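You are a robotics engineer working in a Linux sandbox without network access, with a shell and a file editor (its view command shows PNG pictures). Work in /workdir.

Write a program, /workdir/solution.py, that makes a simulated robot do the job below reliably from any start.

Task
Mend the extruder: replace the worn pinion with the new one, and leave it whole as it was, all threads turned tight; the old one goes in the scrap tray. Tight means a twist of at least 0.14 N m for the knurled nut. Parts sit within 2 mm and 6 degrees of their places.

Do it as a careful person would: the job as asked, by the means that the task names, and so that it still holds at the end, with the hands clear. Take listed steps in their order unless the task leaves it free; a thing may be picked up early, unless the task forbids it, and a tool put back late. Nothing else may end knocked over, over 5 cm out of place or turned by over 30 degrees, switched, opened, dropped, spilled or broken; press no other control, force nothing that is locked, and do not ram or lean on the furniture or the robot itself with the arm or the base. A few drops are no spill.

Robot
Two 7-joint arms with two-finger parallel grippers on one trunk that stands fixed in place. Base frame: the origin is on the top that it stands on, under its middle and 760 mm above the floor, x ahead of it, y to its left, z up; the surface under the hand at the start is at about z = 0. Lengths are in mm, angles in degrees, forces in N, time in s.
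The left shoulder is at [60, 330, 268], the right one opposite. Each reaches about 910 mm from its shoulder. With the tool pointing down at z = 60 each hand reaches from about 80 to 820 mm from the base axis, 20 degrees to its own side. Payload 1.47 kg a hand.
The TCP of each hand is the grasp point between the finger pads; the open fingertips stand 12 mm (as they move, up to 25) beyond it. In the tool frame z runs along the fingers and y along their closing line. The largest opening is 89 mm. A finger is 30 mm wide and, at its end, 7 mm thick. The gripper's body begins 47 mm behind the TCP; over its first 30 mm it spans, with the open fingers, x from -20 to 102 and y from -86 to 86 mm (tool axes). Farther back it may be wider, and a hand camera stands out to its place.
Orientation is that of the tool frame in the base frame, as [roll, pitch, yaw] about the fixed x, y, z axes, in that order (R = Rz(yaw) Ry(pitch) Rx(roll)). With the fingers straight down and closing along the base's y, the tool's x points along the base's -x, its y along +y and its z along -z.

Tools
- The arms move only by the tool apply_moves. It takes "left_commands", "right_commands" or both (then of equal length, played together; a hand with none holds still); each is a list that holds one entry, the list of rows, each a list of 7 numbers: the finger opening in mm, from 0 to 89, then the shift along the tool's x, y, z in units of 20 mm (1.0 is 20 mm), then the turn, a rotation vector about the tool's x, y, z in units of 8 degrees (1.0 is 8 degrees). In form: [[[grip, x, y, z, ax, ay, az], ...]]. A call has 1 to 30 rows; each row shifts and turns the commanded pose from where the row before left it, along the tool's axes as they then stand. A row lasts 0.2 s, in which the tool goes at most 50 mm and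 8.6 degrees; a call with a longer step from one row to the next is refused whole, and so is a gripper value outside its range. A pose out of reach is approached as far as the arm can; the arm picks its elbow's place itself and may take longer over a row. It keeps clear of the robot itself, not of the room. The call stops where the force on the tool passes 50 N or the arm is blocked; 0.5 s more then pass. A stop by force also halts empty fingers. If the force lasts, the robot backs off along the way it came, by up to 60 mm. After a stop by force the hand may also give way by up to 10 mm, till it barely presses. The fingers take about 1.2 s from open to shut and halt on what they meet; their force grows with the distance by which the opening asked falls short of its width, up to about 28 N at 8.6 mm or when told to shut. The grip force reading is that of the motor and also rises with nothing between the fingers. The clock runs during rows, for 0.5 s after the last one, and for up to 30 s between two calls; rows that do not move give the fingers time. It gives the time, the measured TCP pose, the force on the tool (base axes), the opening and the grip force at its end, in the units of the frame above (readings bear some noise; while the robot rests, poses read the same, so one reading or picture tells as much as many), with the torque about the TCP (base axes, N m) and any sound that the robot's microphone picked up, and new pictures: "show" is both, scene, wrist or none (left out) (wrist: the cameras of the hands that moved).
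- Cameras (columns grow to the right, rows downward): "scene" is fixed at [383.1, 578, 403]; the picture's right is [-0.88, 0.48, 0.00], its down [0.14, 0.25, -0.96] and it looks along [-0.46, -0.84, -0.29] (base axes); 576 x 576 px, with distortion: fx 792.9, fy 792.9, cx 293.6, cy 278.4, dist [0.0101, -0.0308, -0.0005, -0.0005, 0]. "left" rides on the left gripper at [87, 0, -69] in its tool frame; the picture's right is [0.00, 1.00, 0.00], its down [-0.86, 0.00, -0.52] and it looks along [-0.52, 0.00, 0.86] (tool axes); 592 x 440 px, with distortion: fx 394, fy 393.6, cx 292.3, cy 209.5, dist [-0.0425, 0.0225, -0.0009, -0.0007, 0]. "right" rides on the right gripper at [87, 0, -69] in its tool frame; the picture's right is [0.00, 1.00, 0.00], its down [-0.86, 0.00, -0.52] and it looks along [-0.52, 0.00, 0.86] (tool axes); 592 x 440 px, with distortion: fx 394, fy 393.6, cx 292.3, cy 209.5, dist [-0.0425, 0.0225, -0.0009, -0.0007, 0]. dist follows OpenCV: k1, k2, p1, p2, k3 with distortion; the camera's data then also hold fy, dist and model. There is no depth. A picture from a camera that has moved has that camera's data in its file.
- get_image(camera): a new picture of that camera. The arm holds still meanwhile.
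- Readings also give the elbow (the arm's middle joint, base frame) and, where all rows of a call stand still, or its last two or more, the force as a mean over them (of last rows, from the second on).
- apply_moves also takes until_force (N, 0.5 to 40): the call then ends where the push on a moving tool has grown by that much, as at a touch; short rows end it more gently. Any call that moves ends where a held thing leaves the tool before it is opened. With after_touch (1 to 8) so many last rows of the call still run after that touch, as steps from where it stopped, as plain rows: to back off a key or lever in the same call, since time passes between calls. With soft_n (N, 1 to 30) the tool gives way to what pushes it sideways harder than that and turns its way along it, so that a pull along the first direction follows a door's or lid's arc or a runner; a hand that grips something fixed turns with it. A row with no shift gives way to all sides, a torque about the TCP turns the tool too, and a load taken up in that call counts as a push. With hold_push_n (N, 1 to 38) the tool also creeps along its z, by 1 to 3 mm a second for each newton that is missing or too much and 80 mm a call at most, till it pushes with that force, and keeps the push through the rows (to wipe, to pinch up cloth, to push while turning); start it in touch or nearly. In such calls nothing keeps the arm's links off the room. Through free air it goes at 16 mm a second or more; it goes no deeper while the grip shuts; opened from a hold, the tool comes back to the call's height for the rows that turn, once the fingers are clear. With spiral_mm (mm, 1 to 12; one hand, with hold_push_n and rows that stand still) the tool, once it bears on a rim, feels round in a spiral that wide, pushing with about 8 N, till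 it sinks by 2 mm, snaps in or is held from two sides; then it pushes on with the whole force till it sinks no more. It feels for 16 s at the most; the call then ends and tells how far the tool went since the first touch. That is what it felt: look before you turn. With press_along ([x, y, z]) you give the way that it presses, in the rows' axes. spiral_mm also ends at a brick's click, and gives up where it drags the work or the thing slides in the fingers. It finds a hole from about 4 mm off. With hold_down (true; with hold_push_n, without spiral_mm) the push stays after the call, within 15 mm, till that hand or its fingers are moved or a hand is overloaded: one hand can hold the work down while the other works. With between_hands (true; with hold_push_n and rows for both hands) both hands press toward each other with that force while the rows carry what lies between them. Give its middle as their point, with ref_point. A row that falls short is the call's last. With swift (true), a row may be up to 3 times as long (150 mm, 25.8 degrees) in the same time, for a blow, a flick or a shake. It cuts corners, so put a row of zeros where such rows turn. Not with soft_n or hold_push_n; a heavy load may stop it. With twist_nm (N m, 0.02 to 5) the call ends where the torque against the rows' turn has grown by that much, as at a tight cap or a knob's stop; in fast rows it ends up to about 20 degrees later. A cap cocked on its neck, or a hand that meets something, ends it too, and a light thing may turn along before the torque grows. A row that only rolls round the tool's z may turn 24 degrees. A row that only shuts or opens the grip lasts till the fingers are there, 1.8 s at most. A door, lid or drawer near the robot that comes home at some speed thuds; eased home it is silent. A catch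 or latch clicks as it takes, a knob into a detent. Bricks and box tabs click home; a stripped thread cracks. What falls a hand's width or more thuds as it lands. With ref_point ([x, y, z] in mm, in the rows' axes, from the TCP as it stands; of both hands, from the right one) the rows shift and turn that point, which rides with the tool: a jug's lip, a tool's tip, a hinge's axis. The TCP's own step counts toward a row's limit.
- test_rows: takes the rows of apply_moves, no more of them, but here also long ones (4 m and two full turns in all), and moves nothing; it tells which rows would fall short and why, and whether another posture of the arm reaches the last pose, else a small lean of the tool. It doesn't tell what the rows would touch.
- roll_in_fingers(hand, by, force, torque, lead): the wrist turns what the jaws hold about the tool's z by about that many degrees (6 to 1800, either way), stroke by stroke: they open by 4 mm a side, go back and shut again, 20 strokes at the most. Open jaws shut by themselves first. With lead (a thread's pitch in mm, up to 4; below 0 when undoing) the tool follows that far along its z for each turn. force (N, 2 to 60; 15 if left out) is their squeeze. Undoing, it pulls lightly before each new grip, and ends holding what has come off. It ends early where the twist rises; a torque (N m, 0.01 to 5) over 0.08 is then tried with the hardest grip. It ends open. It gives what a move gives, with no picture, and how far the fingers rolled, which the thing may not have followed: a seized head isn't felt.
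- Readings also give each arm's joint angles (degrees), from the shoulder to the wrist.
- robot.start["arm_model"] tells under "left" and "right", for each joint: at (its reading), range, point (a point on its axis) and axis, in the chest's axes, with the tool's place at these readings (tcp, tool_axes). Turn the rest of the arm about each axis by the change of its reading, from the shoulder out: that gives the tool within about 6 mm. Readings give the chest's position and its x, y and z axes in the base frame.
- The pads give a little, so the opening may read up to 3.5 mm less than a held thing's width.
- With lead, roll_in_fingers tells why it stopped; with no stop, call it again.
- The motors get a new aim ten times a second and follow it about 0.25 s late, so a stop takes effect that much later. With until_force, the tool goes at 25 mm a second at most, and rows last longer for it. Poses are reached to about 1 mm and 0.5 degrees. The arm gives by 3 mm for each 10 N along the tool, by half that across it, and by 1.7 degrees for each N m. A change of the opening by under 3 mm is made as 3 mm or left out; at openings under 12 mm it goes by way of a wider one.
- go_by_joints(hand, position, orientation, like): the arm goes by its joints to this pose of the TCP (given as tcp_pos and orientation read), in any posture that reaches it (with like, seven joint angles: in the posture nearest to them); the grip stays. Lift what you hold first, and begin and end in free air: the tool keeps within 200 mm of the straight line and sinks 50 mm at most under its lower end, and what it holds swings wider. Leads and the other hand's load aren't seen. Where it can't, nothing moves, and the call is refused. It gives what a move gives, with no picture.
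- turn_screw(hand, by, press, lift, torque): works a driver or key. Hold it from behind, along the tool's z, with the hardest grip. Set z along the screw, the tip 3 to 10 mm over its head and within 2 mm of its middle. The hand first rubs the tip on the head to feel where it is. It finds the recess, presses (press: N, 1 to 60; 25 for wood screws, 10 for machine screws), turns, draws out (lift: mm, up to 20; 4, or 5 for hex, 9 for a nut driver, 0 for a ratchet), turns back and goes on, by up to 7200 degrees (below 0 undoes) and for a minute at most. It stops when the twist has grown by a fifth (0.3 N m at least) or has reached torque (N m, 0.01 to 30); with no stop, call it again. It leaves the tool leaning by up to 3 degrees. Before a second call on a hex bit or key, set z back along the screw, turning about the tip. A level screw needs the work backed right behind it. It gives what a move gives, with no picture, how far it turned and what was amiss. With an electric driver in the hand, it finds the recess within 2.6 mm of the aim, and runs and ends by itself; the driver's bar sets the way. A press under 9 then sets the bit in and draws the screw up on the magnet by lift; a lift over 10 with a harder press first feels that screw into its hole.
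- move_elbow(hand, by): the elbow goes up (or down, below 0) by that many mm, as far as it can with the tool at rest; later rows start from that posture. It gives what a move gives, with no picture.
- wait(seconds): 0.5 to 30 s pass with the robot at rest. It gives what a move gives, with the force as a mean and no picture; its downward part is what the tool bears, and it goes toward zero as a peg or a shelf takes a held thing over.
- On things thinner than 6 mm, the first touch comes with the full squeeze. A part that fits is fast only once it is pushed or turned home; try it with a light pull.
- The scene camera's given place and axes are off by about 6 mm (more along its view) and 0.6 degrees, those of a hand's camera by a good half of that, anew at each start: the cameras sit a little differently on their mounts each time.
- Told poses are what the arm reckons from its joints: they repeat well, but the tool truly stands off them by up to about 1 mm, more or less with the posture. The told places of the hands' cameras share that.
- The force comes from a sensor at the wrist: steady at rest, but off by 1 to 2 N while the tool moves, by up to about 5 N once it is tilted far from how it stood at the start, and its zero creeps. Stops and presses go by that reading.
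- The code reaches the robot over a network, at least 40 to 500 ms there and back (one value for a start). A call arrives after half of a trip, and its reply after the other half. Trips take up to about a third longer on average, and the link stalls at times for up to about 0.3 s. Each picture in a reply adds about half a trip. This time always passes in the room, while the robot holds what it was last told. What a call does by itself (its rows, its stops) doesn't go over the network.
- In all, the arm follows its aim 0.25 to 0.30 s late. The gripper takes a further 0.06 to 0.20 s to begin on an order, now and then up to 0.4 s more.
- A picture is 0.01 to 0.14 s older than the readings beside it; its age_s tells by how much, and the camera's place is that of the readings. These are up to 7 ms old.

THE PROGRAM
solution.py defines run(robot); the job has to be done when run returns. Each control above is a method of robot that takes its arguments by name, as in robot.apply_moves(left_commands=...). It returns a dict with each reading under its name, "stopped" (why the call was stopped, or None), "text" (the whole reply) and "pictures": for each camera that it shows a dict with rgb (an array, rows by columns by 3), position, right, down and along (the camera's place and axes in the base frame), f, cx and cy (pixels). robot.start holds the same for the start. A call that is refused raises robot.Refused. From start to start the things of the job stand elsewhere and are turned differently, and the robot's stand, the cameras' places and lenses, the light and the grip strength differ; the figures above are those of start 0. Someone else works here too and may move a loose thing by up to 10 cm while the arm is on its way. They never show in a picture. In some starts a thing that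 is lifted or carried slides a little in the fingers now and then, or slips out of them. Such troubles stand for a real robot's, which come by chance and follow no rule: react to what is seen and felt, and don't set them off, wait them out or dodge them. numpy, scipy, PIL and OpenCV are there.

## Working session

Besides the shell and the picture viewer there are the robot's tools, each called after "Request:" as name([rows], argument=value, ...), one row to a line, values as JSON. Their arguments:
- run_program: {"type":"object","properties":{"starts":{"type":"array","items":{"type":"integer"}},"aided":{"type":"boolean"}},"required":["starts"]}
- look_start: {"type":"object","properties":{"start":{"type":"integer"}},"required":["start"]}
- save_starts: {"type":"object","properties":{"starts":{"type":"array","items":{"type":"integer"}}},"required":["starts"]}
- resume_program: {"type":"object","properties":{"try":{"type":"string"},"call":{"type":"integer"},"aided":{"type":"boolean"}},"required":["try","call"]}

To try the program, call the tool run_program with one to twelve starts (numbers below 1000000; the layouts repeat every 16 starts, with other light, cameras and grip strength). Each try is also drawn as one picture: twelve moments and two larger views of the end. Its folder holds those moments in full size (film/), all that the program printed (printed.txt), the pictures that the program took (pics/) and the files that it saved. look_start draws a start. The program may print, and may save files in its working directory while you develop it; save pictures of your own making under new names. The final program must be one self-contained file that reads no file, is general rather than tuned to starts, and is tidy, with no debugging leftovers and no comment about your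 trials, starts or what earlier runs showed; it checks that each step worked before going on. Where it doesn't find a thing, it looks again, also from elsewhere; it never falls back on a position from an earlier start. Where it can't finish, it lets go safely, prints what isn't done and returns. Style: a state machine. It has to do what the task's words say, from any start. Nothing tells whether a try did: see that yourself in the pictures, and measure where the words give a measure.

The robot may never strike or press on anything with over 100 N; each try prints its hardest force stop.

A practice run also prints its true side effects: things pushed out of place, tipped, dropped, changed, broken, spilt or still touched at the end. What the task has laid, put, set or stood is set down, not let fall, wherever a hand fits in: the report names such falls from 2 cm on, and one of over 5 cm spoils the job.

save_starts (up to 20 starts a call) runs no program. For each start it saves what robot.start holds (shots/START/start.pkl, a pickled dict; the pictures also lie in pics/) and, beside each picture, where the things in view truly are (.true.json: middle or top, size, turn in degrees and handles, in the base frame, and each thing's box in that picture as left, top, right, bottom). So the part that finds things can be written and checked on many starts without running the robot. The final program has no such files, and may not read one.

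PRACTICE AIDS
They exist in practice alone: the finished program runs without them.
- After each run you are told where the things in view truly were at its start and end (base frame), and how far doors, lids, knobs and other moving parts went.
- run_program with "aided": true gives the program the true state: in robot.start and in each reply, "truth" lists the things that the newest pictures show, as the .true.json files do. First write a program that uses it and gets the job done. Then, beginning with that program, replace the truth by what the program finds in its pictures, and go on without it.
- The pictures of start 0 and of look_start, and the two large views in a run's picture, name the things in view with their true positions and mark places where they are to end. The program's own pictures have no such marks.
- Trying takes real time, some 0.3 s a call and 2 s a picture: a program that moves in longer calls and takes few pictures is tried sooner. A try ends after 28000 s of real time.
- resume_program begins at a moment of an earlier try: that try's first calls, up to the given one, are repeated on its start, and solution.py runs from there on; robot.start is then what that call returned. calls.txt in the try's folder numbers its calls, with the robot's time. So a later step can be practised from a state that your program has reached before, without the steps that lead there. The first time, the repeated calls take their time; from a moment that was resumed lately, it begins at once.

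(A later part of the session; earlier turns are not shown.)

```bash
cd /workdir; grep -l "idler" shots/*/pics/*.true.json | head; python3 -c "
import json,glob
for f in sorted(glob.glob('shots/*/pics/000_scene.true.json')):
    for x in json.load(open(f))['things']:
        if 'idler' in x['name']: print(f,x)
for x in json.load(open('shots/8/pics/000_scene.true.json'))['things']: print(x)
from PIL import Image
im=Image.new('RGB',(1200,1200))
for i,(s,b) in enumerate([(0,(120,340,320,540)),(4,(190,340,390,540)),(8,(290,280,490,480)),(11,(200,280,400,480))]):
    im.paste(Image.open(f'shots/{s}/pics/000_scene.png').crop(b).resize((600,600),Image.LANCZOS),((i%2)*600,(i//2)*600))
im.save('/tmp/z.png')
"
```

```text
shots/1/pics/000_left.true.json
shots/1/pics/000_right.true.json
shots/1/pics/000_scene.true.json
shots/10/pics/000_left.true.json
shots/10/pics/000_right.true.json
shots/10/pics/000_scene.true.json
shots/12/pics/000_left.true.json
shots/12/pics/000_right.true.json
shots/12/pics/000_scene.true.json
shots/13/pics/000_left.true.json
shots/1/pics/000_scene.true.json {'name': 'idler roller', 'centre': [132.0, -36.0, 58.0], 'size': [13.0, 13.0, 15.0], 'yaw': -90.0, 'tilt': 0, 'foot_top_z': [50.0, 65.0], 'box': [395, 374, 399, 384]}
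shots/10/pics/000_scene.true.json {'name': 'idler roller', 'centre': [132.0, -36.0, 58.0], 'size': [13.0, 13.0, 15.0], 'yaw': -90.0, 'tilt': 0, 'foot_top_z': [50.0, 65.0], 'box': [364, 389, 368, 401]}
shots/12/pics/000_scene.true.json {'name': 'idler roller', 'centre': [132.0, 14.0, 58.0], 'size': [13.0, 13.0, 15.0], 'yaw': -90.0, 'tilt': 0, 'foot_top_z': [50.0, 65.0], 'box': [279, 336, 282, 343]}
shots/13/pics/000_scene.true.json {'name': 'idler roller', 'centre': [132.0, -36.0, 58.0], 'size': [13.0, 13.0, 15.0], 'yaw': -90.0, 'tilt': 0, 'foot_top_z': [50.0, 65.0], 'box': [417, 354, 424, 367]}
shots/14/pics/000_scene.true.json {'name': 'idler roller', 'centre': [132.0, -36.0, 58.0], 'size': [13.0, 13.0, 15.0], 'yaw': -90.0, 'tilt': 0, 'foot_top_z': [50.0, 65.0], 'box': [244, 338, 249, 346]}
shots/3/pics/000_scene.true.json {'name': 'idler roller', 'centre': [132.0, -36.0, 58.0], 'size': [13.0, 13.0, 15.0], 'yaw': -90.0, 'tilt': 0, 'foot_top_z': [50.0, 65.0], 'box': [443, 375, 446, 388]}
shots/4/pics/000_scene.true.json {'name': 'idler roller', 'centre': [132.0, -36.0, 58.0], 'size': [13.0, 13.0, 15.0], 'yaw': -90.0, 'tilt': 0, 'foot_top_z': [50.0, 65.0], 'box': [239, 405, 248, 414]}
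shots/5/pics/000_scene.true.json {'name': 'idler roller', 'centre': [132.0, -36.0, 58.0], 'size': [13.0, 13.0, 15.0], 'yaw': -90.0, 'tilt': 0, 'foot_top_z': [50.0, 65.0], 'box': [369, 348, 375, 359]}
shots/6/pics/000_scene.true.json {'name': 'idler roller', 'centre': [132.0, -36.0, 58.0], 'size': [13.0, 13.0, 15.0], 'yaw': -90.0, 'tilt': 0, 'foot_top_z': [50.0, 65.0], 'box': [419, 380, 425, 393]}
shots/7/pics/000_scene.true.json {'name': 'idler roller', 'centre': [132.0, -36.0, 58.0], 'size': [13.0, 13.0, 15.0], 'yaw': -90.0, 'tilt': 0, 'foot_top_z': [50.0, 65.0], 'box': [229, 368, 238, 379]}
shots/8/pics/000_scene.true.json {'name': 'idler roller', 'centre': [132.0, -36.0, 58.0], 'size': [13.0, 13.0, 15.0], 'yaw': -90.0, 'tilt': 0, 'foot_top_z': [50.0, 65.0], 'box': [390, 362, 393, 372]}
{'name': 'idler roller', 'centre': [132.0, -36.0, 58.0], 'size': [13.0, 13.0, 15.0], 'yaw': -90.0, 'tilt': 0, 'foot_top_z': [50.0, 65.0], 'box': [390, 362, 393, 372]}
{'name': 'pinion', 'centre': [165.0, 89.0, 9.0], 'size': [16.0, 16.0, 17.0], 'yaw': -128.0, 'tilt': 0, 'foot_top_z': [0.0, 17.0], 'box': [340, 344, 353, 360]}
{'name': 'extruder cover', 'centre': [132.0, -23.0, 72.0], 'size': [76.0, 30.0, 8.0], 'yaw': -90.0, 'tilt': 0, 'foot_top_z': [68.0, 76.0], 'box': [357, 333, 422, 368]}
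{'name': 'knurled nut', 'centre': [132.0, 7.0, 83.0], 'size': [22.0, 22.0, 14.0], 'yaw': -90.0, 'tilt': 0, 'foot_top_z': [76.0, 90.0], 'box': [362, 321, 381, 338]}
{'name': 'knurled nut', 'centre': [132.0, -53.0, 83.0], 'size': [22.0, 22.0, 14.0], 'yaw': -90.0, 'tilt': 0, 'foot_top_z': [76.0, 90.0], 'box': [398, 340, 418, 358]}
{'name': 'worn pinion', 'centre': [132.0, -20.0, 59.0], 'size': [16.0, 16.0, 17.0], 'yaw': -90.0, 'tilt': 0, 'foot_top_z': [50.0, 67.0], 'box': [379, 357, 390, 368]}
{'name': 'scrap', 'top': [36.0, -149.0, 4.0], 'size': [74.0, 94.0], 'yaw': -93.0}
{'name': 'bench power supply power switch', 'centre': [398.0, -300.0, 64.0], 'handles': [[394.0, -300.0, 64.0]], 'moves': 'turns', 'axis': [0.0, 1.0, 0.0], 'pivot': [401.0, -300.0, 65.0], 'now': -12.0, 'shut_open': [-12.0, 12.0]}
{'name': 'test cradle clamp', 'centre': [300.0, -193.0, 87.0], 'handles': [[300.0, -172.0, 115.0]], 'moves': 'turns', 'axis': [-1.0, 0.0, 0.0], 'pivot': [300.0, -210.0, 36.0], 'now': 105.0, 'shut_open': [0.0, 105.0]}
{'name': 'bench power supply volts dial', 'centre': [394.0, -238.0, 62.0], 'handles': [[390.0, -238.0, 62.0]], 'moves': 'turns', 'axis': [1.0, 0.0, 0.0], 'pivot': [403.0, -238.0, 62.0], 'now': 0.0, 'shut_open': [0.0, 270.0]}
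{'name': 'bench power supply', 'centre': [481.0, -260.0, 75.0], 'size': [130.0, 187.0, 150.0], 'yaw': -90.0, 'tilt': 0, 'foot_top_z': [0.0, 150.0]}
{'name': 'small monitor power switch', 'centre': [565.0, 145.0, 109.0], 'handles': [[565.0, 141.0, 109.0]], 'moves': 'turns', 'axis': [-1.0, 0.0, 0.0], 'pivot': [565.0, 148.0, 110.0], 'now': -12.0, 'shut_open': [-12.0, 12.0]}
{'name': 'soldering station power switch', 'centre': [310.0, 196.0, 59.0], 'handles': [[306.0, 196.0, 59.0]], 'moves': 'turns', 'axis': [0.0, 1.0, 0.0], 'pivot': [313.0, 196.0, 60.0], 'now': -12.0, 'shut_open': [-12.0, 12.0], 'box': [369, 257, 379, 273]}
{'name': 'red banana plug', 'centre': [343.0, -280.0, 33.0], 'size': [10.0, 10.0, 28.0], 'yaw': -90.0, 'tilt': 0, 'foot_top_z': [19.0, 47.0]}
{'name': 'black banana plug', 'centre': [343.0, -240.0, 33.0], 'size': [10.0, 10.0, 28.0], 'yaw': -90.0, 'tilt': 0, 'foot_top_z': [19.0, 47.0]}
{'name': 'red test lead', 'centre': [361.0, -321.0, 15.0], 'corners': [[387.0, -272.0, 20.0], [343.0, -286.0, 40.0], [349.0, -354.0, 8.0], [373.0, -356.0, 2.0]], 'top_z': 40.0}
```

View /tmp/z.png

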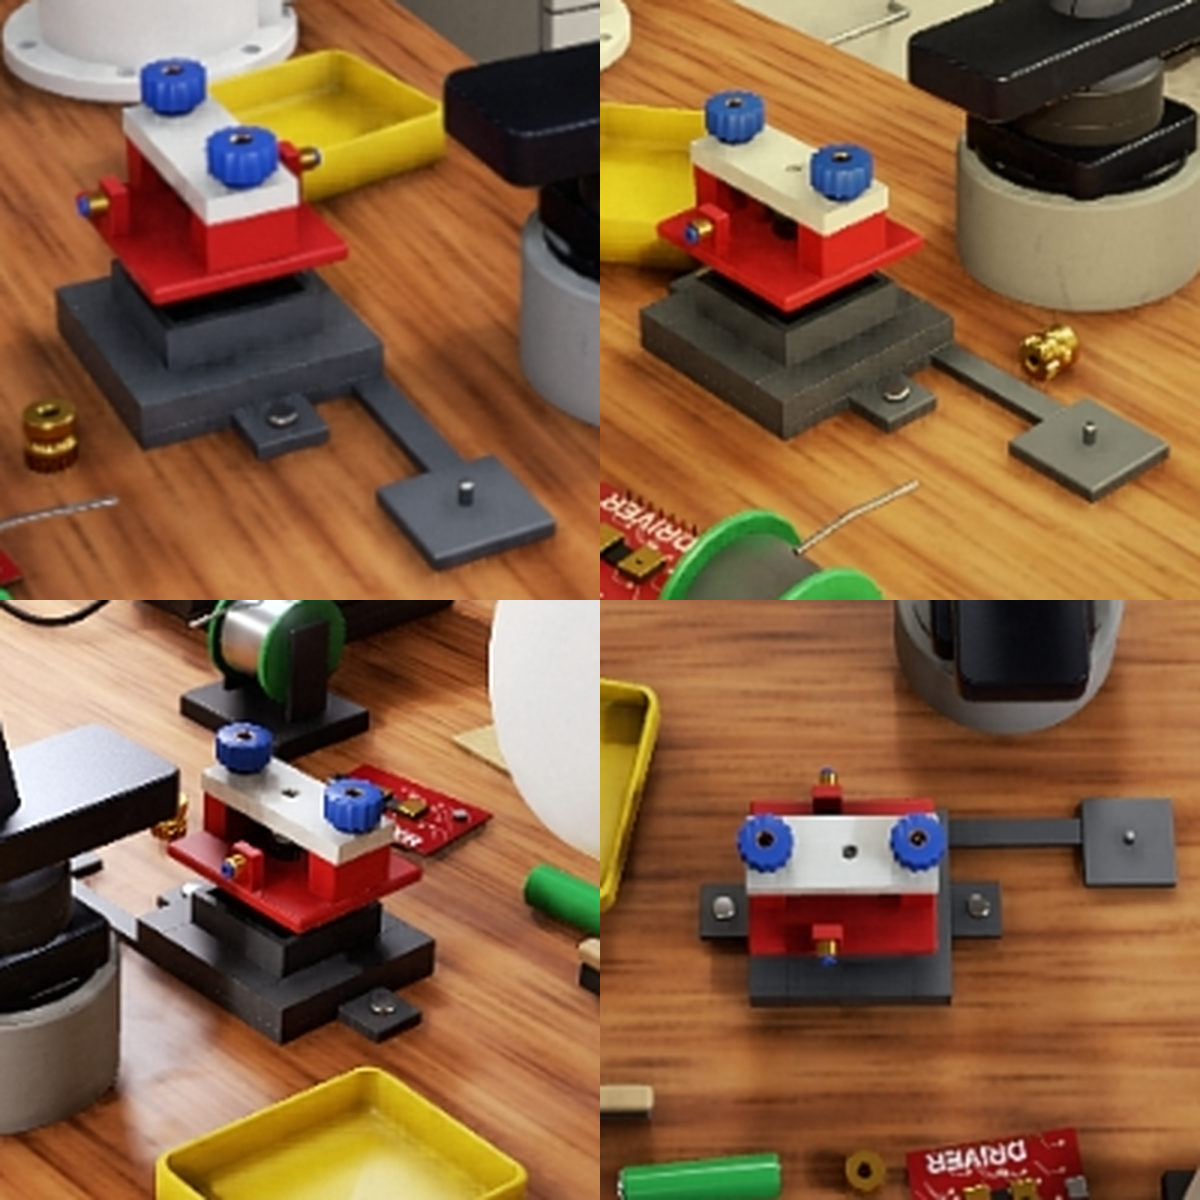

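```bash
mkdir -p /workdir/dev && cd /workdir && cat > dev/lib0.py <<'EOF'
import numpy as np, json, pickle
from scipy.spatial.transform import Rotation as Rot
np.set_printoptions(precision=2, suppress=True, linewidth=160)

def rpy(o): return Rot.from_euler('xyz', o, degrees=True).as_matrix()
def down(yaw, tilt=0.0):
    return rpy([180, 0, yaw]) @ Rot.from_euler('y', tilt, degrees=True).as_matrix()

class Hand:
    def __init__(s, robot, name, shared):
        s.r, s.n, s.sh = robot, name, shared
        s.grip = 89.0
    @property
    def last(s): return s.sh['last']
    def take(s, rep):
        s.sh['last'] = {**s.sh['last'], **rep}
        return rep
    @property
    def p(s): return np.array(s.last[s.n + '_tcp_pos'], float)
    @property
    def R(s): return rpy(s.last[s.n + '_orientation'])
    def rows(s, rows, **kw):
        return s.take(s.r.apply_moves(**{s.n + '_commands': [[[float(v) for v in r] for r in rows]]}, **kw))
    def plan(s, p, R, step=40, ang=8):
        p0, R0 = s.p, s.R
        rv = Rot.from_matrix(R0.T @ R).as_rotvec()
        n = int(max(1, np.ceil(np.linalg.norm(p - p0) / step), np.ceil(np.degrees(np.linalg.norm(rv)) / ang)))
        out = []
        for i in range(n):
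            Ri = R0 @ Rot.from_rotvec(rv * i / n).as_matrix()
            out.append([s.grip, *(Ri.T @ (p - p0) / n / 20), *(np.degrees(rv) / n / 8)])
        return out
    def go(s, p, R=None, grip=None, step=40, ang=8, **kw):
        if grip is not None: s.grip = grip
        rows = s.plan(np.array(p, float), s.R if R is None else R, step, ang)
        while rows:
            rep = s.rows(rows[:30], **kw); rows = rows[30:]
            if rep['stopped']: print('STOP', rep['stopped']); break
        return rep
    def set(s, g, **kw):
        s.grip = g
        return s.rows([[g, 0, 0, 0, 0, 0, 0]], **kw)
    def say(s, tag=''):
        L = s.last; n = s.n
        print(tag, 't', L['t'], 'p', L[n + '_tcp_pos'], 'o', L[n + '_orientation'], 'F', L[n + '_contact_force'], 'T', L[n + '_torque'], 'w', L[n + '_grip_width'], L[n + '_finger_force'], 'J', L[n + '_joint angles'], L.get('stopped') or '')
    def pic(s, cam=None):
        return s.r.get_image(camera=cam or s.n)

def hands(robot):
    sh = {'last': dict(robot.start)}
    return Hand(robot, 'left', sh), Hand(robot, 'right', sh)
def truth(rep, name):
    return [t for t in rep.get('truth', []) if t['name'] == name]
EOF
cat > dev/e1.py <<'EOF'
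def run(robot):
    L, R = hands(robot)
    print(robot.start['truth'] if isinstance(robot.start['truth'], dict) else [t for t in robot.start['truth'] if 'pinion' in t['name']])
    L.go([330, 330, 340]); L.say('L')
    R.go([300, -150, 300], down(135)); R.say()
    R.go([132, -60, 280], down(90)); R.say()
    rep = R.pic(); print(rep.keys(), rep['text'])
    R.go([132, -23, 140]); R.say(); R.pic()
    R.go([132, -23, 140], down(45)); R.say(); R.pic()
    R.go([132, -23, 140], down(0)); R.say(); R.pic()
    R.go([90, 54, 160], down(0)); R.say(); R.pic()
    R.go([200, 0, 250], down(0)); R.say(); R.pic()
    for g in (60, 30, 16, 0):
        R.set(g); R.say(); R.pic(); R.pic('scene')
EOF
cat dev/lib0.py dev/e1.py > solution.py
```

```text
(no output)
```

Request:
run_program(starts=[4], aided=true)

```text
start 4: the program ran to its end; ended at 28 s after 26 calls; force stops 0; side effects: none; picture: runs/003_start4/film.png
truly, at the start (base frame, mm): idler roller middle [132.0, -36.0, 58.0], turned -90.0 degrees; pinion middle [74.0, 54.0, 8.0], turned -87.0 degrees; extruder cover middle [132.0, -23.0, 72.0], turned -90.0 degrees; knurled nut middle [132.0, 7.0, 83.0], turned -90.0 degrees; knurled nut middle [132.0, -53.0, 83.0], turned -90.0 degrees; worn pinion middle [132.0, -20.0, 59.0], turned -90.0 degrees; scrap top [107.0, -147.0, 4.0], turned -54.0 degrees; small monitor power switch middle [565.0, 145.0, 109.0], turned to -12.0 degrees (shut -12.0, open 12.0); soldering station power switch middle [310.0, 196.0, 59.0], turned to -12.0 degrees (shut -12.0, open 12.0); test cradle clamp middle [300.0, -193.0, 87.0], turned to 105.0 degrees (shut 0.0, open 105.0); bench power supply volts dial middle [394.0, -238.0, 62.0], turned to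 0.0 degrees (shut 0.0, open 270.0); bench power supply power switch middle [398.0, -300.0, 64.0], turned to -12.0 degrees (shut -12.0, open 12.0); bench power supply middle [481.0, -260.0, 75.0], turned -90.0 degrees; solder reel middle [262.0, 140.0, 36.0], turned -90.0 degrees; soldering station middle [374.0, 240.0, 45.0], turned -90.0 degrees; plywood tag middle [345.0, 30.0, 3.0], turned -96.0 degrees
truly, at the end (base frame, mm): idler roller middle [132.0, -36.0, 58.0], turned -90.0 degrees; pinion middle [74.0, 54.0, 8.0], turned -87.0 degrees; extruder cover middle [132.0, -23.0, 72.0], turned -90.0 degrees; knurled nut middle [132.0, 7.0, 83.0], turned -90.0 degrees; knurled nut middle [132.0, -53.0, 83.0], turned -90.0 degrees; worn pinion middle [132.0, -20.0, 59.0], turned -90.0 degrees; scrap top [107.0, -147.0, 4.0], turned -54.0 degrees; extruder body middle [132.0, -23.0, 45.0], turned -90.0 degrees; driver board middle [255.0, 40.0, 4.0], turned -82.0 degrees; lithium cell middle [248.0, -81.0, 9.0], turned -85.0 degrees; test cradle clamp middle [300.0, -193.0, 87.0], turned to 105.0 degrees (shut 0.0, open 105.0); solder reel middle [262.0, 140.0, 36.0], turned -90.0 degrees; lithium cell middle [311.0, -91.0, 9.0], turned -85.0 degrees; flux brush middle [215.0, -160.0, 10.0], turned -90.0 degrees; small monitor middle [565.0, 355.0, 160.0], turned -90.0 degrees; plywood tag middle [345.0, 30.0, 3.0], turned -96.0 degrees
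truly, parts that move: small monitor power switch turns from -12 (shut) to 12 (open) degrees: -12 at the start, -12 to -12 on the way, -12 at the end; soldering station power switch turns from -12 (shut) to 12 (open) degrees: -12 at the start, -12 to -12 on the way, -12 at the end; test cradle clamp turns from 0 (shut) to 105 (open) degrees: 105 at the start, 105 to 105 on the way, 105 at the end; bench power supply volts dial turns from 0 (shut) to 270 (open) degrees: 0 at the start, 0 to 0 on the way, 0 at the end; bench power supply power switch turns from -12 (shut) to 12 (open) degrees: -12 at the start, -12 to -12 on the way, -12 at the end; cell charger test button slides from 0 (shut) to 3 (open) mm: -0 at the start, -0 to -0 on the way, -0 at the end
[{'name': 'pinion', 'centre': [74.0, 54.0, 8.0], 'size': [16.0, 16.0, 17.0], 'yaw': -87.0, 'tilt': 90, 'foot_top_z': [-2.0, 18.0]}, {'name': 'worn pinion', 'centre': [132.0, -20.0, 59.0], 'size': [16.0, 16.0, 17.0], 'yaw': -90.0, 'tilt': 0, 'foot_top_z': [50.0, 67.0]}]
L t 2.9 p [330.5, 329.7, 340.6] o [180.0, 0.0, -180.0] F [-0.2, 0.2, 0.0] T [-0.03, -0.04, 0.0] w 88.8 0.2 J [34.3, -45.1, -21.6, 132.5, -15.1, 90.5, -161.5] 
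 t 4.9 p [299.9, -150.3, 299.7] o [-179.7, 0.3, 134.9] F [0.0, -0.1, 0.1] T [0.02, 0.0, 0.0] w 88.8 0.2 J [55.2, -36.5, -13.5, 136.3, -8.4, 79.7, -89.2] 
 t 7.1 p [132.1, -60.2, 281.1] o [179.8, -0.2, 90.1] F [0.3, 0.0, 0.1] T [0.0, 0.02, 0.0] w 88.8 0.1 J [53.6, -42.2, 16.0, 142.4, 10.8, 78.6, -26.6] 
dict_keys(['stopped', 'text', 'taken', 'truth', 'pictures']) taken
 t 9.1 p [130.8, -22.7, 140.1] o [-179.9, -0.3, 90.2] F [-0.2, -0.1, 0.5] T [0.01, -0.03, 0.0] w 88.8 0.1 J [53.2, -25.5, 24.1, 155.0, 13.7, 49.0, -24.1] 
 t 11.6 p [132.7, -22.2, 139.9] o [-179.8, -0.2, 45.0] F [-0.3, 0.0, 0.4] T [0.0, -0.05, 0.0] w 88.8 0.1 J [44.7, -27.1, 32.4, 154.7, 18.7, 49.9, 16.9] 
 t 14.1 p [131.6, -23.4, 140.3] o [-179.9, -0.1, 0.0] F [-0.2, -0.1, -0.3] T [0.0, -0.05, 0.0] w 88.8 0.1 J [36.3, -30.3, 40.9, 154.2, 24.6, 52.1, 57.4] 
 t 15.9 p [89.8, 54.6, 159.5] o [179.7, -0.1, 0.1] F [-0.1, -0.2, -0.1] T [0.03, -0.02, 0.0] w 88.8 0.0 J [31.0, -17.6, 53.0, 139.7, 17.5, 52.8, 71.7] 
 t 18.0 p [200.6, -1.2, 249.9] o [-180.0, 0.1, 0.1] F [-0.4, 0.3, -0.2] T [-0.04, -0.06, -0.01] w 88.8 0.1 J [28.3, -27.5, 33.2, 135.0, 15.7, 69.3, 52.6] 
 t 20.1 p [200.1, -1.0, 249.7] o [-179.8, 0.0, 0.1] F [-0.1, 0.1, 0.0] T [-0.03, -0.02, -0.01] w 60.0 0.0 J [28.4, -27.6, 33.2, 135.2, 15.9, 69.1, 52.6] 
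 t 22.6 p [200.1, -1.0, 249.7] o [-179.8, 0.0, 0.1] F [-0.1, 0.1, 0.1] T [-0.03, -0.03, -0.01] w 30.1 0.1 J [28.4, -27.6, 33.2, 135.2, 15.9, 69.1, 52.6] 
 t 24.6 p [200.1, -1.0, 249.6] o [-179.8, 0.0, 0.1] F [-0.1, 0.1, 0.1] T [-0.02, -0.03, -0.01] w 16.0 0.0 J [28.4, -27.6, 33.2, 135.2, 15.9, 69.1, 52.6] 
 t 26.9 p [200.1, -1.0, 249.6] o [-179.8, 0.0, 0.1] F [-0.2, 0.1, 0.1] T [-0.03, -0.04, -0.01] w 0.0 22.9 J [28.4, -27.6, 33.2, 135.2, 15.9, 69.1, 52.6]
```

```bash
cd /workdir; ls runs/003_start4 runs/003_start4/pics; cat runs/003_start4/calls.txt | cut -c1-150 | head -8; cat > dev/mont.py <<'EOF'
import sys
from PIL import Image, ImageDraw
def mont(files, out, cols=2, crop=None, scale=1):
    ims=[]
    for f in files:
        im=Image.open(f).convert('RGB')
        if crop: im=im.crop(crop)
        if scale!=1: im=im.resize((int(im.width*scale),int(im.height*scale)),Image.LANCZOS)
        ImageDraw.Draw(im).text((3,3),'/'.join(f.split('/')[-3::2]),fill=(255,255,0))
        ims.append(im)
    w=max(i.width for i in ims); h=max(i.height for i in ims)
    m=Image.new('RGB',(w*cols,h*((len(ims)+cols-1)//cols)))
    for k,i in enumerate(ims): m.paste(i,((k%cols)*w,(k//cols)*h))
    m.save(out)
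if __name__=='__main__':
    import argparse
    a=argparse.ArgumentParser(); a.add_argument('files',nargs='+'); a.add_argument('-o',default='/tmp/m.png'); a.add_argument('-c',type=int,default=2); a.add_argument('--crop'); a.add_argument('-s',type=float,default=1)
    a=a.parse_args(); mont(a.files,a.o,a.c,tuple(map(int,a.crop.split(','))) if a.crop else None,a.s)
EOF
python3 dev/mont.py $(ls runs/003_start4/pics/*right.png | grep -v 000_ | head -6)
```

```text
runs/003_start4:
calls.txt
film
film.png
pics
printed.txt
solution.py

runs/003_start4/pics:
000_left.json
000_left.png
000_right.json
000_right.png
000_scene.json
000_scene.png
005_right.json
005_right.png
007_right.json
007_right.png
009_right.json
009_right.png
012_right.json
012_right.png
014_right.json
014_right.png
016_right.json
016_right.png
019_right.json
019_right.png
020_scene.json
020_scene.png
022_right.json
022_right.png
023_scene.json
023_scene.png
025_right.json
025_right.png
026_scene.json
026_scene.png
028_right.json
028_right.png
029_scene.json
029_scene.png
1 2.9 s apply_moves
2 4.9 s apply_moves
3 7.1 s apply_moves
4 7.3 s get_image
5 9.1 s apply_moves
6 9.5 s get_image
7 11.6 s apply_moves
8 11.9 s get_image
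```

View /tmp/m.png

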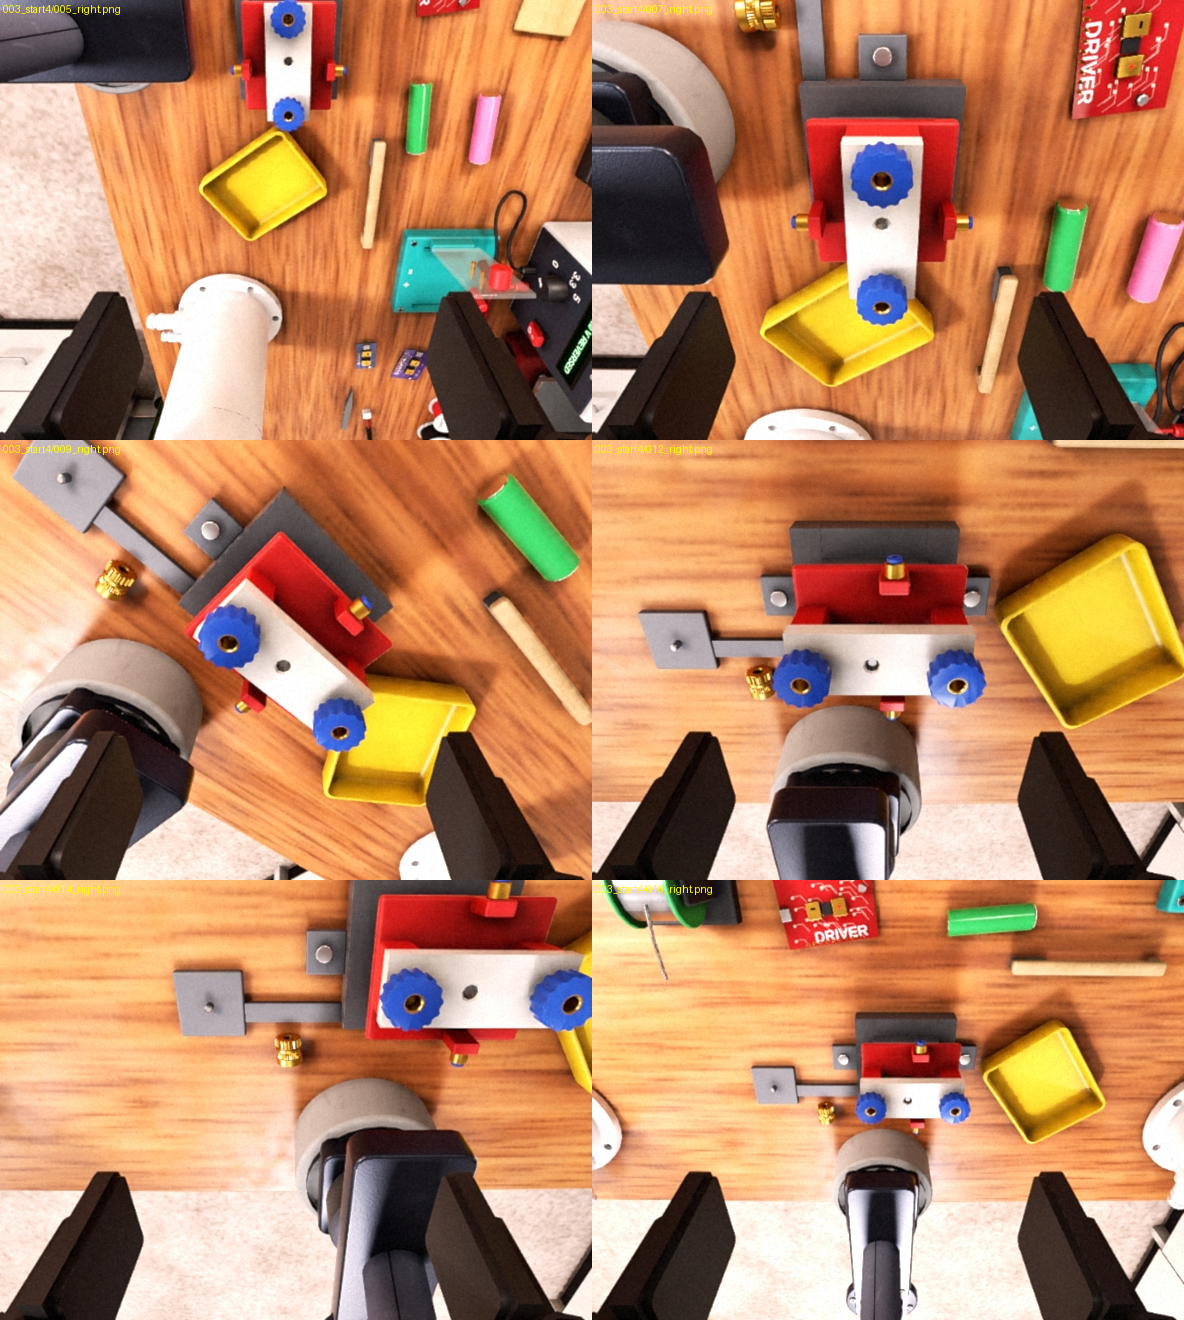

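```bash
cd /workdir; python3 - <<'EOF'
from PIL import Image
d='runs/003_start4/pics/'
im=Image.new('RGB',(1200,1000))
def put(f,b,s,xy): 
    c=Image.open(d+f).crop(b); im.paste(c.resize((c.width*s,c.height*s),Image.LANCZOS),xy)
put('009_right.png',(85,110,145,170),6,(0,0))
put('014_right.png',(258,140,318,200),6,(360,0))
put('007_right.png',(245,130,335,250),5,(730,0))
put('020_scene.png',(0,0,576,576),1,(0,400))
put('028_right.png',(0,100,592,440),1,(590,620))
im.save('/tmp/z.png')
EOF
```

```text
(no output)
```

View /tmp/z.png

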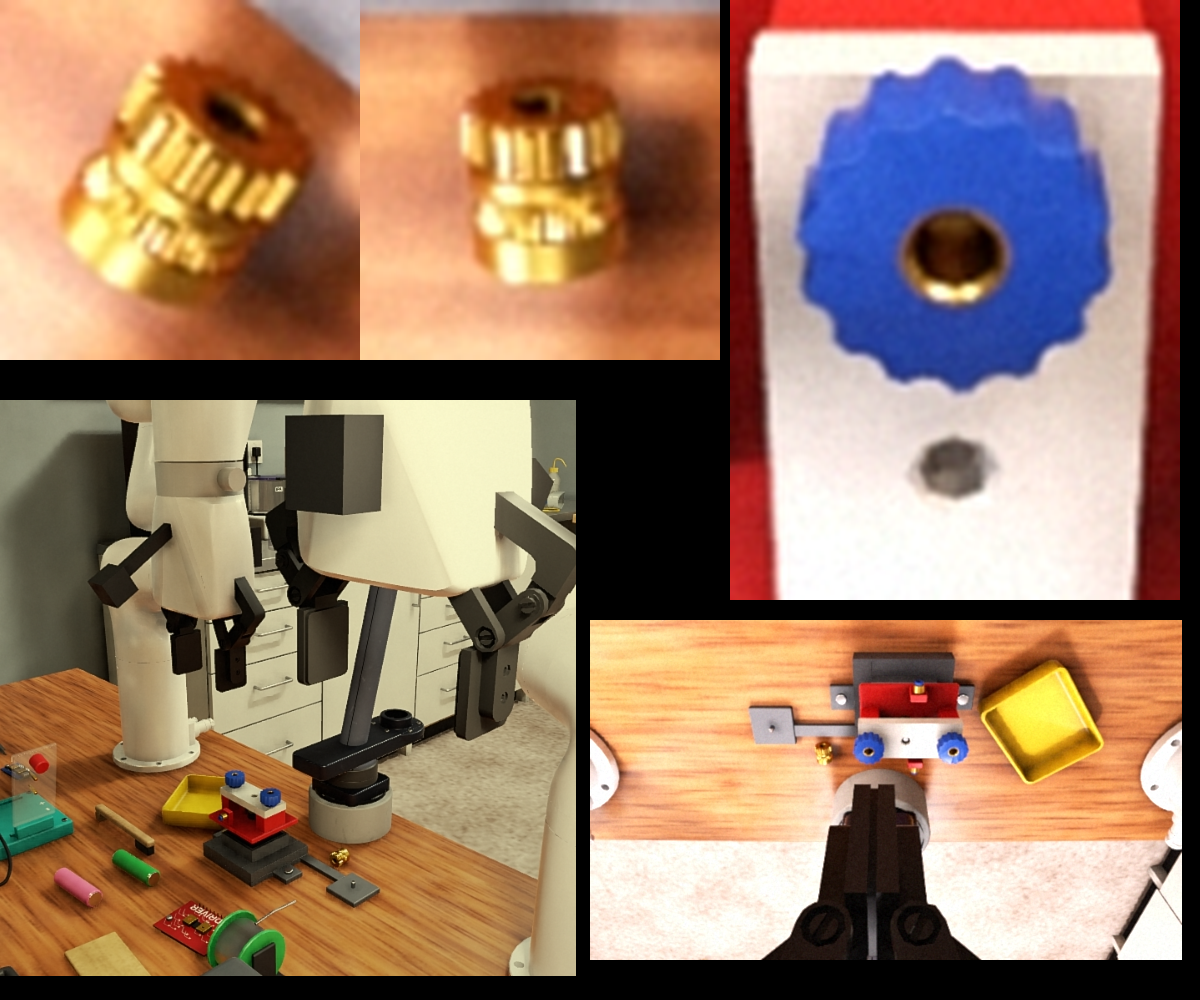

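```bash
cd /workdir; cat > dev/camu.py <<'EOF'
import numpy as np, json, cv2
from PIL import Image
np.set_printoptions(precision=2, suppress=True, linewidth=160)
class Cam:
    def __init__(s, f):
        f=f[:-4] if f.endswith('.png') else f
        s.d=d=json.load(open(f+'.json')); s.rgb=np.array(Image.open(f+'.png').convert('RGB'))
        s.p=np.array(d['position']); s.R=np.array([d['right'],d['down'],d['along']]).T
        s.K=np.array([[d['f'],0,d['cx']],[0,d['fy'],d['cy']],[0,0,1]]); s.D=np.array(d['dist'],float)
    def proj(s,P):
        P=(np.atleast_2d(P).astype(float)-s.p)@s.R
        return cv2.projectPoints(P,np.zeros(3),np.zeros(3),s.K,s.D)[0][:,0]
    def ray(s,uv):
        n=cv2.undistortPoints(np.array([[uv]],float),s.K,s.D)[0,0]
        v=s.R@np.array([n[0],n[1],1]); return v/np.linalg.norm(v)
    def onz(s,uv,z):
        v=s.ray(uv); return s.p+v*(z-s.p[2])/v[2]
def tri(obs):
    A=np.zeros((3,3));b=np.zeros(3)
    for c,uv in obs:
        v=c.ray(uv);M=np.eye(3)-np.outer(v,v);A+=M;b+=M@c.p
    P=np.linalg.solve(A,b)
    return P,[np.round(c.proj(P)[0]-uv,1).tolist() for c,uv in obs]
def ortho(c,z,x0,x1,y0,y1,s=3):
    xs=np.arange(x1,x0,-1/s); ys=np.arange(y1,y0,-1/s)
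    X,Y=np.meshgrid(xs,ys,indexing='ij')
    uv=c.proj(np.c_[X.ravel(),Y.ravel(),np.full(X.size,z)]).reshape(*X.shape,2).astype(np.float32)
    im=cv2.remap(c.rgb,uv[...,0],uv[...,1],cv2.INTER_CUBIC)
    for x in range(int(np.ceil(x0/20))*20,x1,20):
        r=int((x1-x)*s); im[r,::4]=(0,255,255); cv2.putText(im,str(x),(0,r),0,.35,(0,255,255))
    for y in range(int(np.ceil(y0/20))*20,y1,20):
        r=int((y1-y)*s); im[::4,r]=(0,255,255); cv2.putText(im,str(y),(r,10),0,.35,(0,255,255))
    return im
EOF
python3 - <<'EOF'
import sys; sys.path.insert(0,'dev')
from camu import *
d='runs/003_start4/pics/'
c5,c7,c9,c12,c14,c16=[Cam(d+f'{i:03d}_right') for i in (5,7,9,12,14,16)]
print('nut+',tri([(c5,(288,19)),(c7,(290,180)),(c9,(228,203)),(c12,(209,245)),(c14,(411,122)),(c16,(279,231))]))
print('nut-',tri([(c5,(288,116)),(c7,(290,307)),(c9,(340,292)),(c12,(366,245)),(c14,(573,122)),(c16,(363,231))]))
print('hole',tri([(c5,(288,61)),(c7,(290,223)),(c9,(283,226)),(c12,(280,225)),(c14,(470,112)),(c16,(316,220))]))
print('peg',tri([(c9,(61,39)),(c12,(82,205)),(c14,(207,129)),(c16,(181,206))]))
a=np.hstack([ortho(c,z,-60,200,-80,120,2) for c,z in ((c16,0),(c16,100),(c16,115))])
b=np.hstack([ortho(c,z,-60,200,-80,120,2) for c,z in ((c5,0),(c5,100),(c5,115))])
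Image.fromarray(np.vstack([a,b])).save('/tmp/z.png')
EOF
```

```text
nut+ (array([131.28,   7.56,  90.7 ]), [[1.1, -6.3], [0.8, -7.7], [-0.2, -3.2], [2.5, 1.7], [11.0, 0.9], [2.6, 1.7]])
nut- (array([131.13, -51.82,  90.1 ]), [[1.0, -5.7], [0.1, -4.7], [0.5, -1.6], [3.7, 1.5], [7.1, 1.8], [2.8, 1.5]])
hole (array([131.1 , -19.05,  76.47]), [[1.0, -5.6], [0.3, -5.4], [0.2, -2.4], [3.4, 1.4], [8.0, 0.1], [2.4, 2.0]])
peg (array([ 98.94, 103.68,   4.9 ]), [[-3.0, -8.8], [2.6, -0.1], [2.0, -0.7], [0.8, 2.9]])Traceback (most recent call last):
  File "<stdin>", line 9, in <module>
  File "/workdir/dev/camu.py", line 30, in ortho
    r=int((x1-x)*s); im[r,::4]=(0,255,255); cv2.putText(im,str(x),(0,r),0,.35,(0,255,255))
                     ~~^^^^^^^
IndexError: index 520 is out of bounds for axis 0 with size 520
```

View /tmp/z.png

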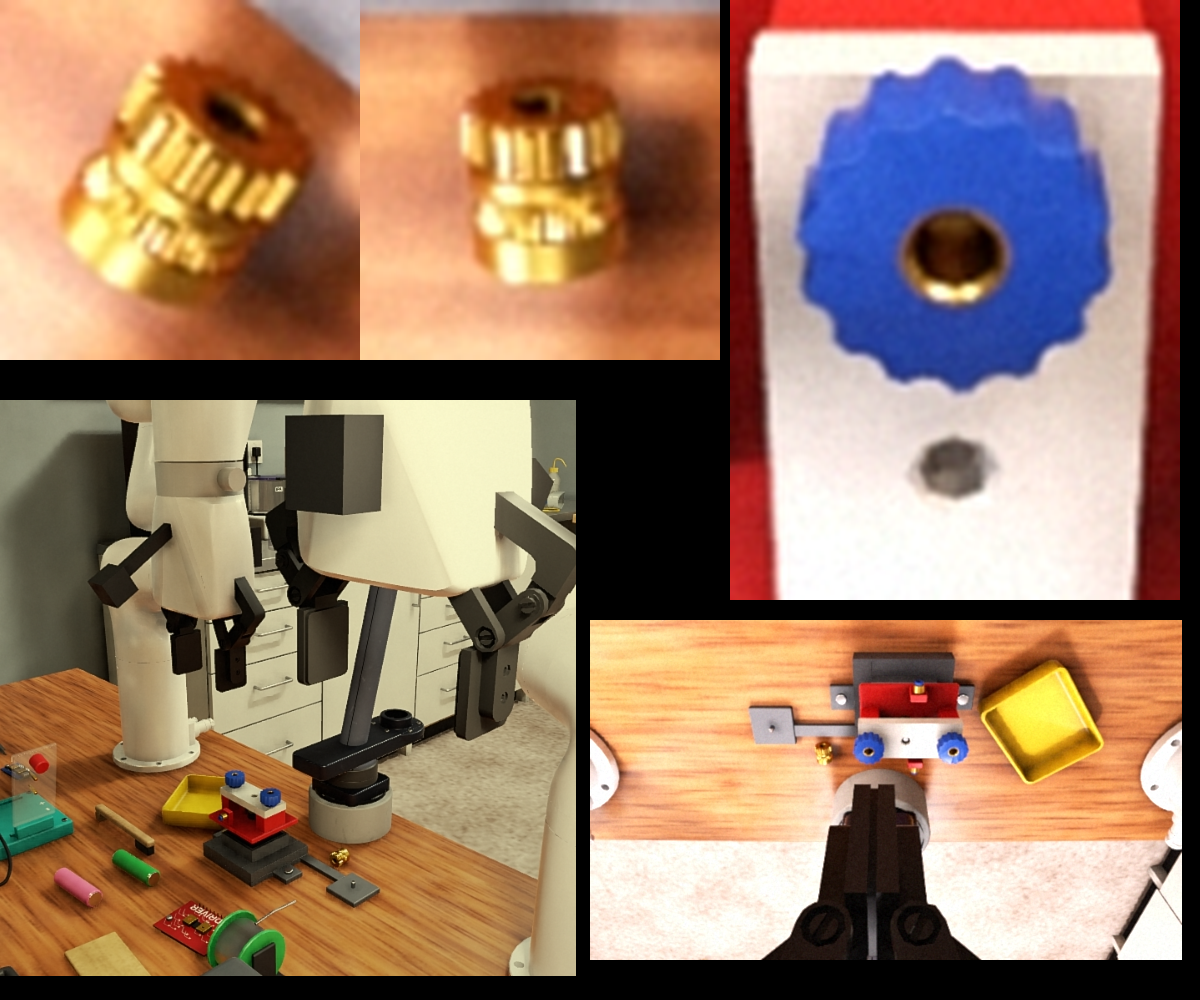

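```bash
cd /workdir; sed -i 's/r=int((x1-x)\*s); im/r=min(int((x1-x)*s),im.shape[0]-1); im/; s/r=int((y1-y)\*s); im/r=min(int((y1-y)*s),im.shape[1]-1); im/' dev/camu.py
python3 - <<'EOF'
import sys; sys.path.insert(0,'dev')
from camu import *
d='runs/003_start4/pics/'
c5,c7,c9,c12,c14,c16=[Cam(d+f'{i:03d}_right') for i in (5,7,9,12,14,16)]
a=np.hstack([ortho(c,z,-60,200,-80,120,2) for c,z in ((c16,0),(c16,110),(c16,125))])
b=np.hstack([ortho(c,z,-60,200,-80,120,2) for c,z in ((c7,50),(c5,110),(c5,125))])
Image.fromarray(np.vstack([a,b])).save('/tmp/z.png')
EOF
```

```text
(no output)
```

View /tmp/z.png

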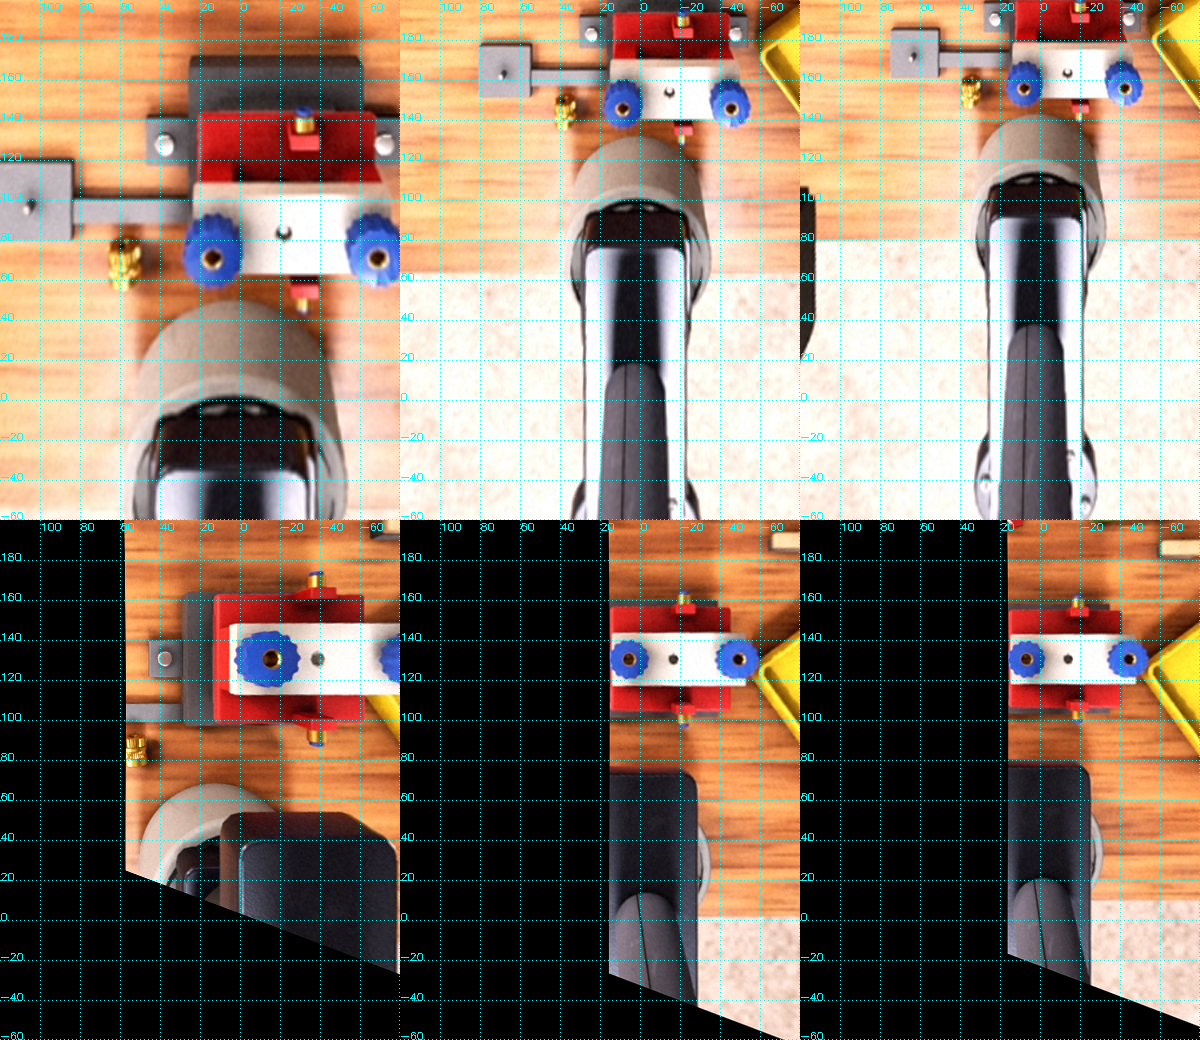

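```bash
cd /workdir; cat > dev/e2.py <<'EOF'
def nuts(rep): return [(t['centre'], t['yaw'], t['tilt']) for t in truth(rep, 'knurled nut')]
def run(robot):
    L, R = hands(robot)
    L.go([380, 200, 340]); L.say('L')
    R.go([300, -150, 300], down(135)); R.say()
    R.go([200, -100, 200], down(90)); R.say()
    R.go([205, -100, 120], down(0), grip=22); R.say()
    R.go([205, -100, 40]); R.say()
    rep = R.go([205, -100, 15], step=1, until_force=3); R.say(); print(rep['text'])
    R.go([205, -100, 160]); R.say()
    R.go([132, -43, 160], down(90), grip=34); R.say(); print(nuts(R.pic()))
    R.go([132, -43, 103]); R.say()
    R.go([132, -43, 103]); R.say(); R.pic()
    R.set(0); R.say(); R.pic()
    for i in range(6):
        rep = R.take(robot.roll_in_fingers(hand='right', by=-360, force=40, lead=-1.0)); print(rep['text'].split('chest axes')[-1] if i else rep['text']); print({k: v for k, v in rep.items() if k not in ('text', 'truth', 'pictures') and not k.startswith(('left', 'right', 'chest'))}); R.say()
        print(nuts(R.pic()))
        if R.last['right_finger_force'] > 3: break
EOF
cat dev/lib0.py dev/e2.py > solution.py
```

```text
(no output)
```

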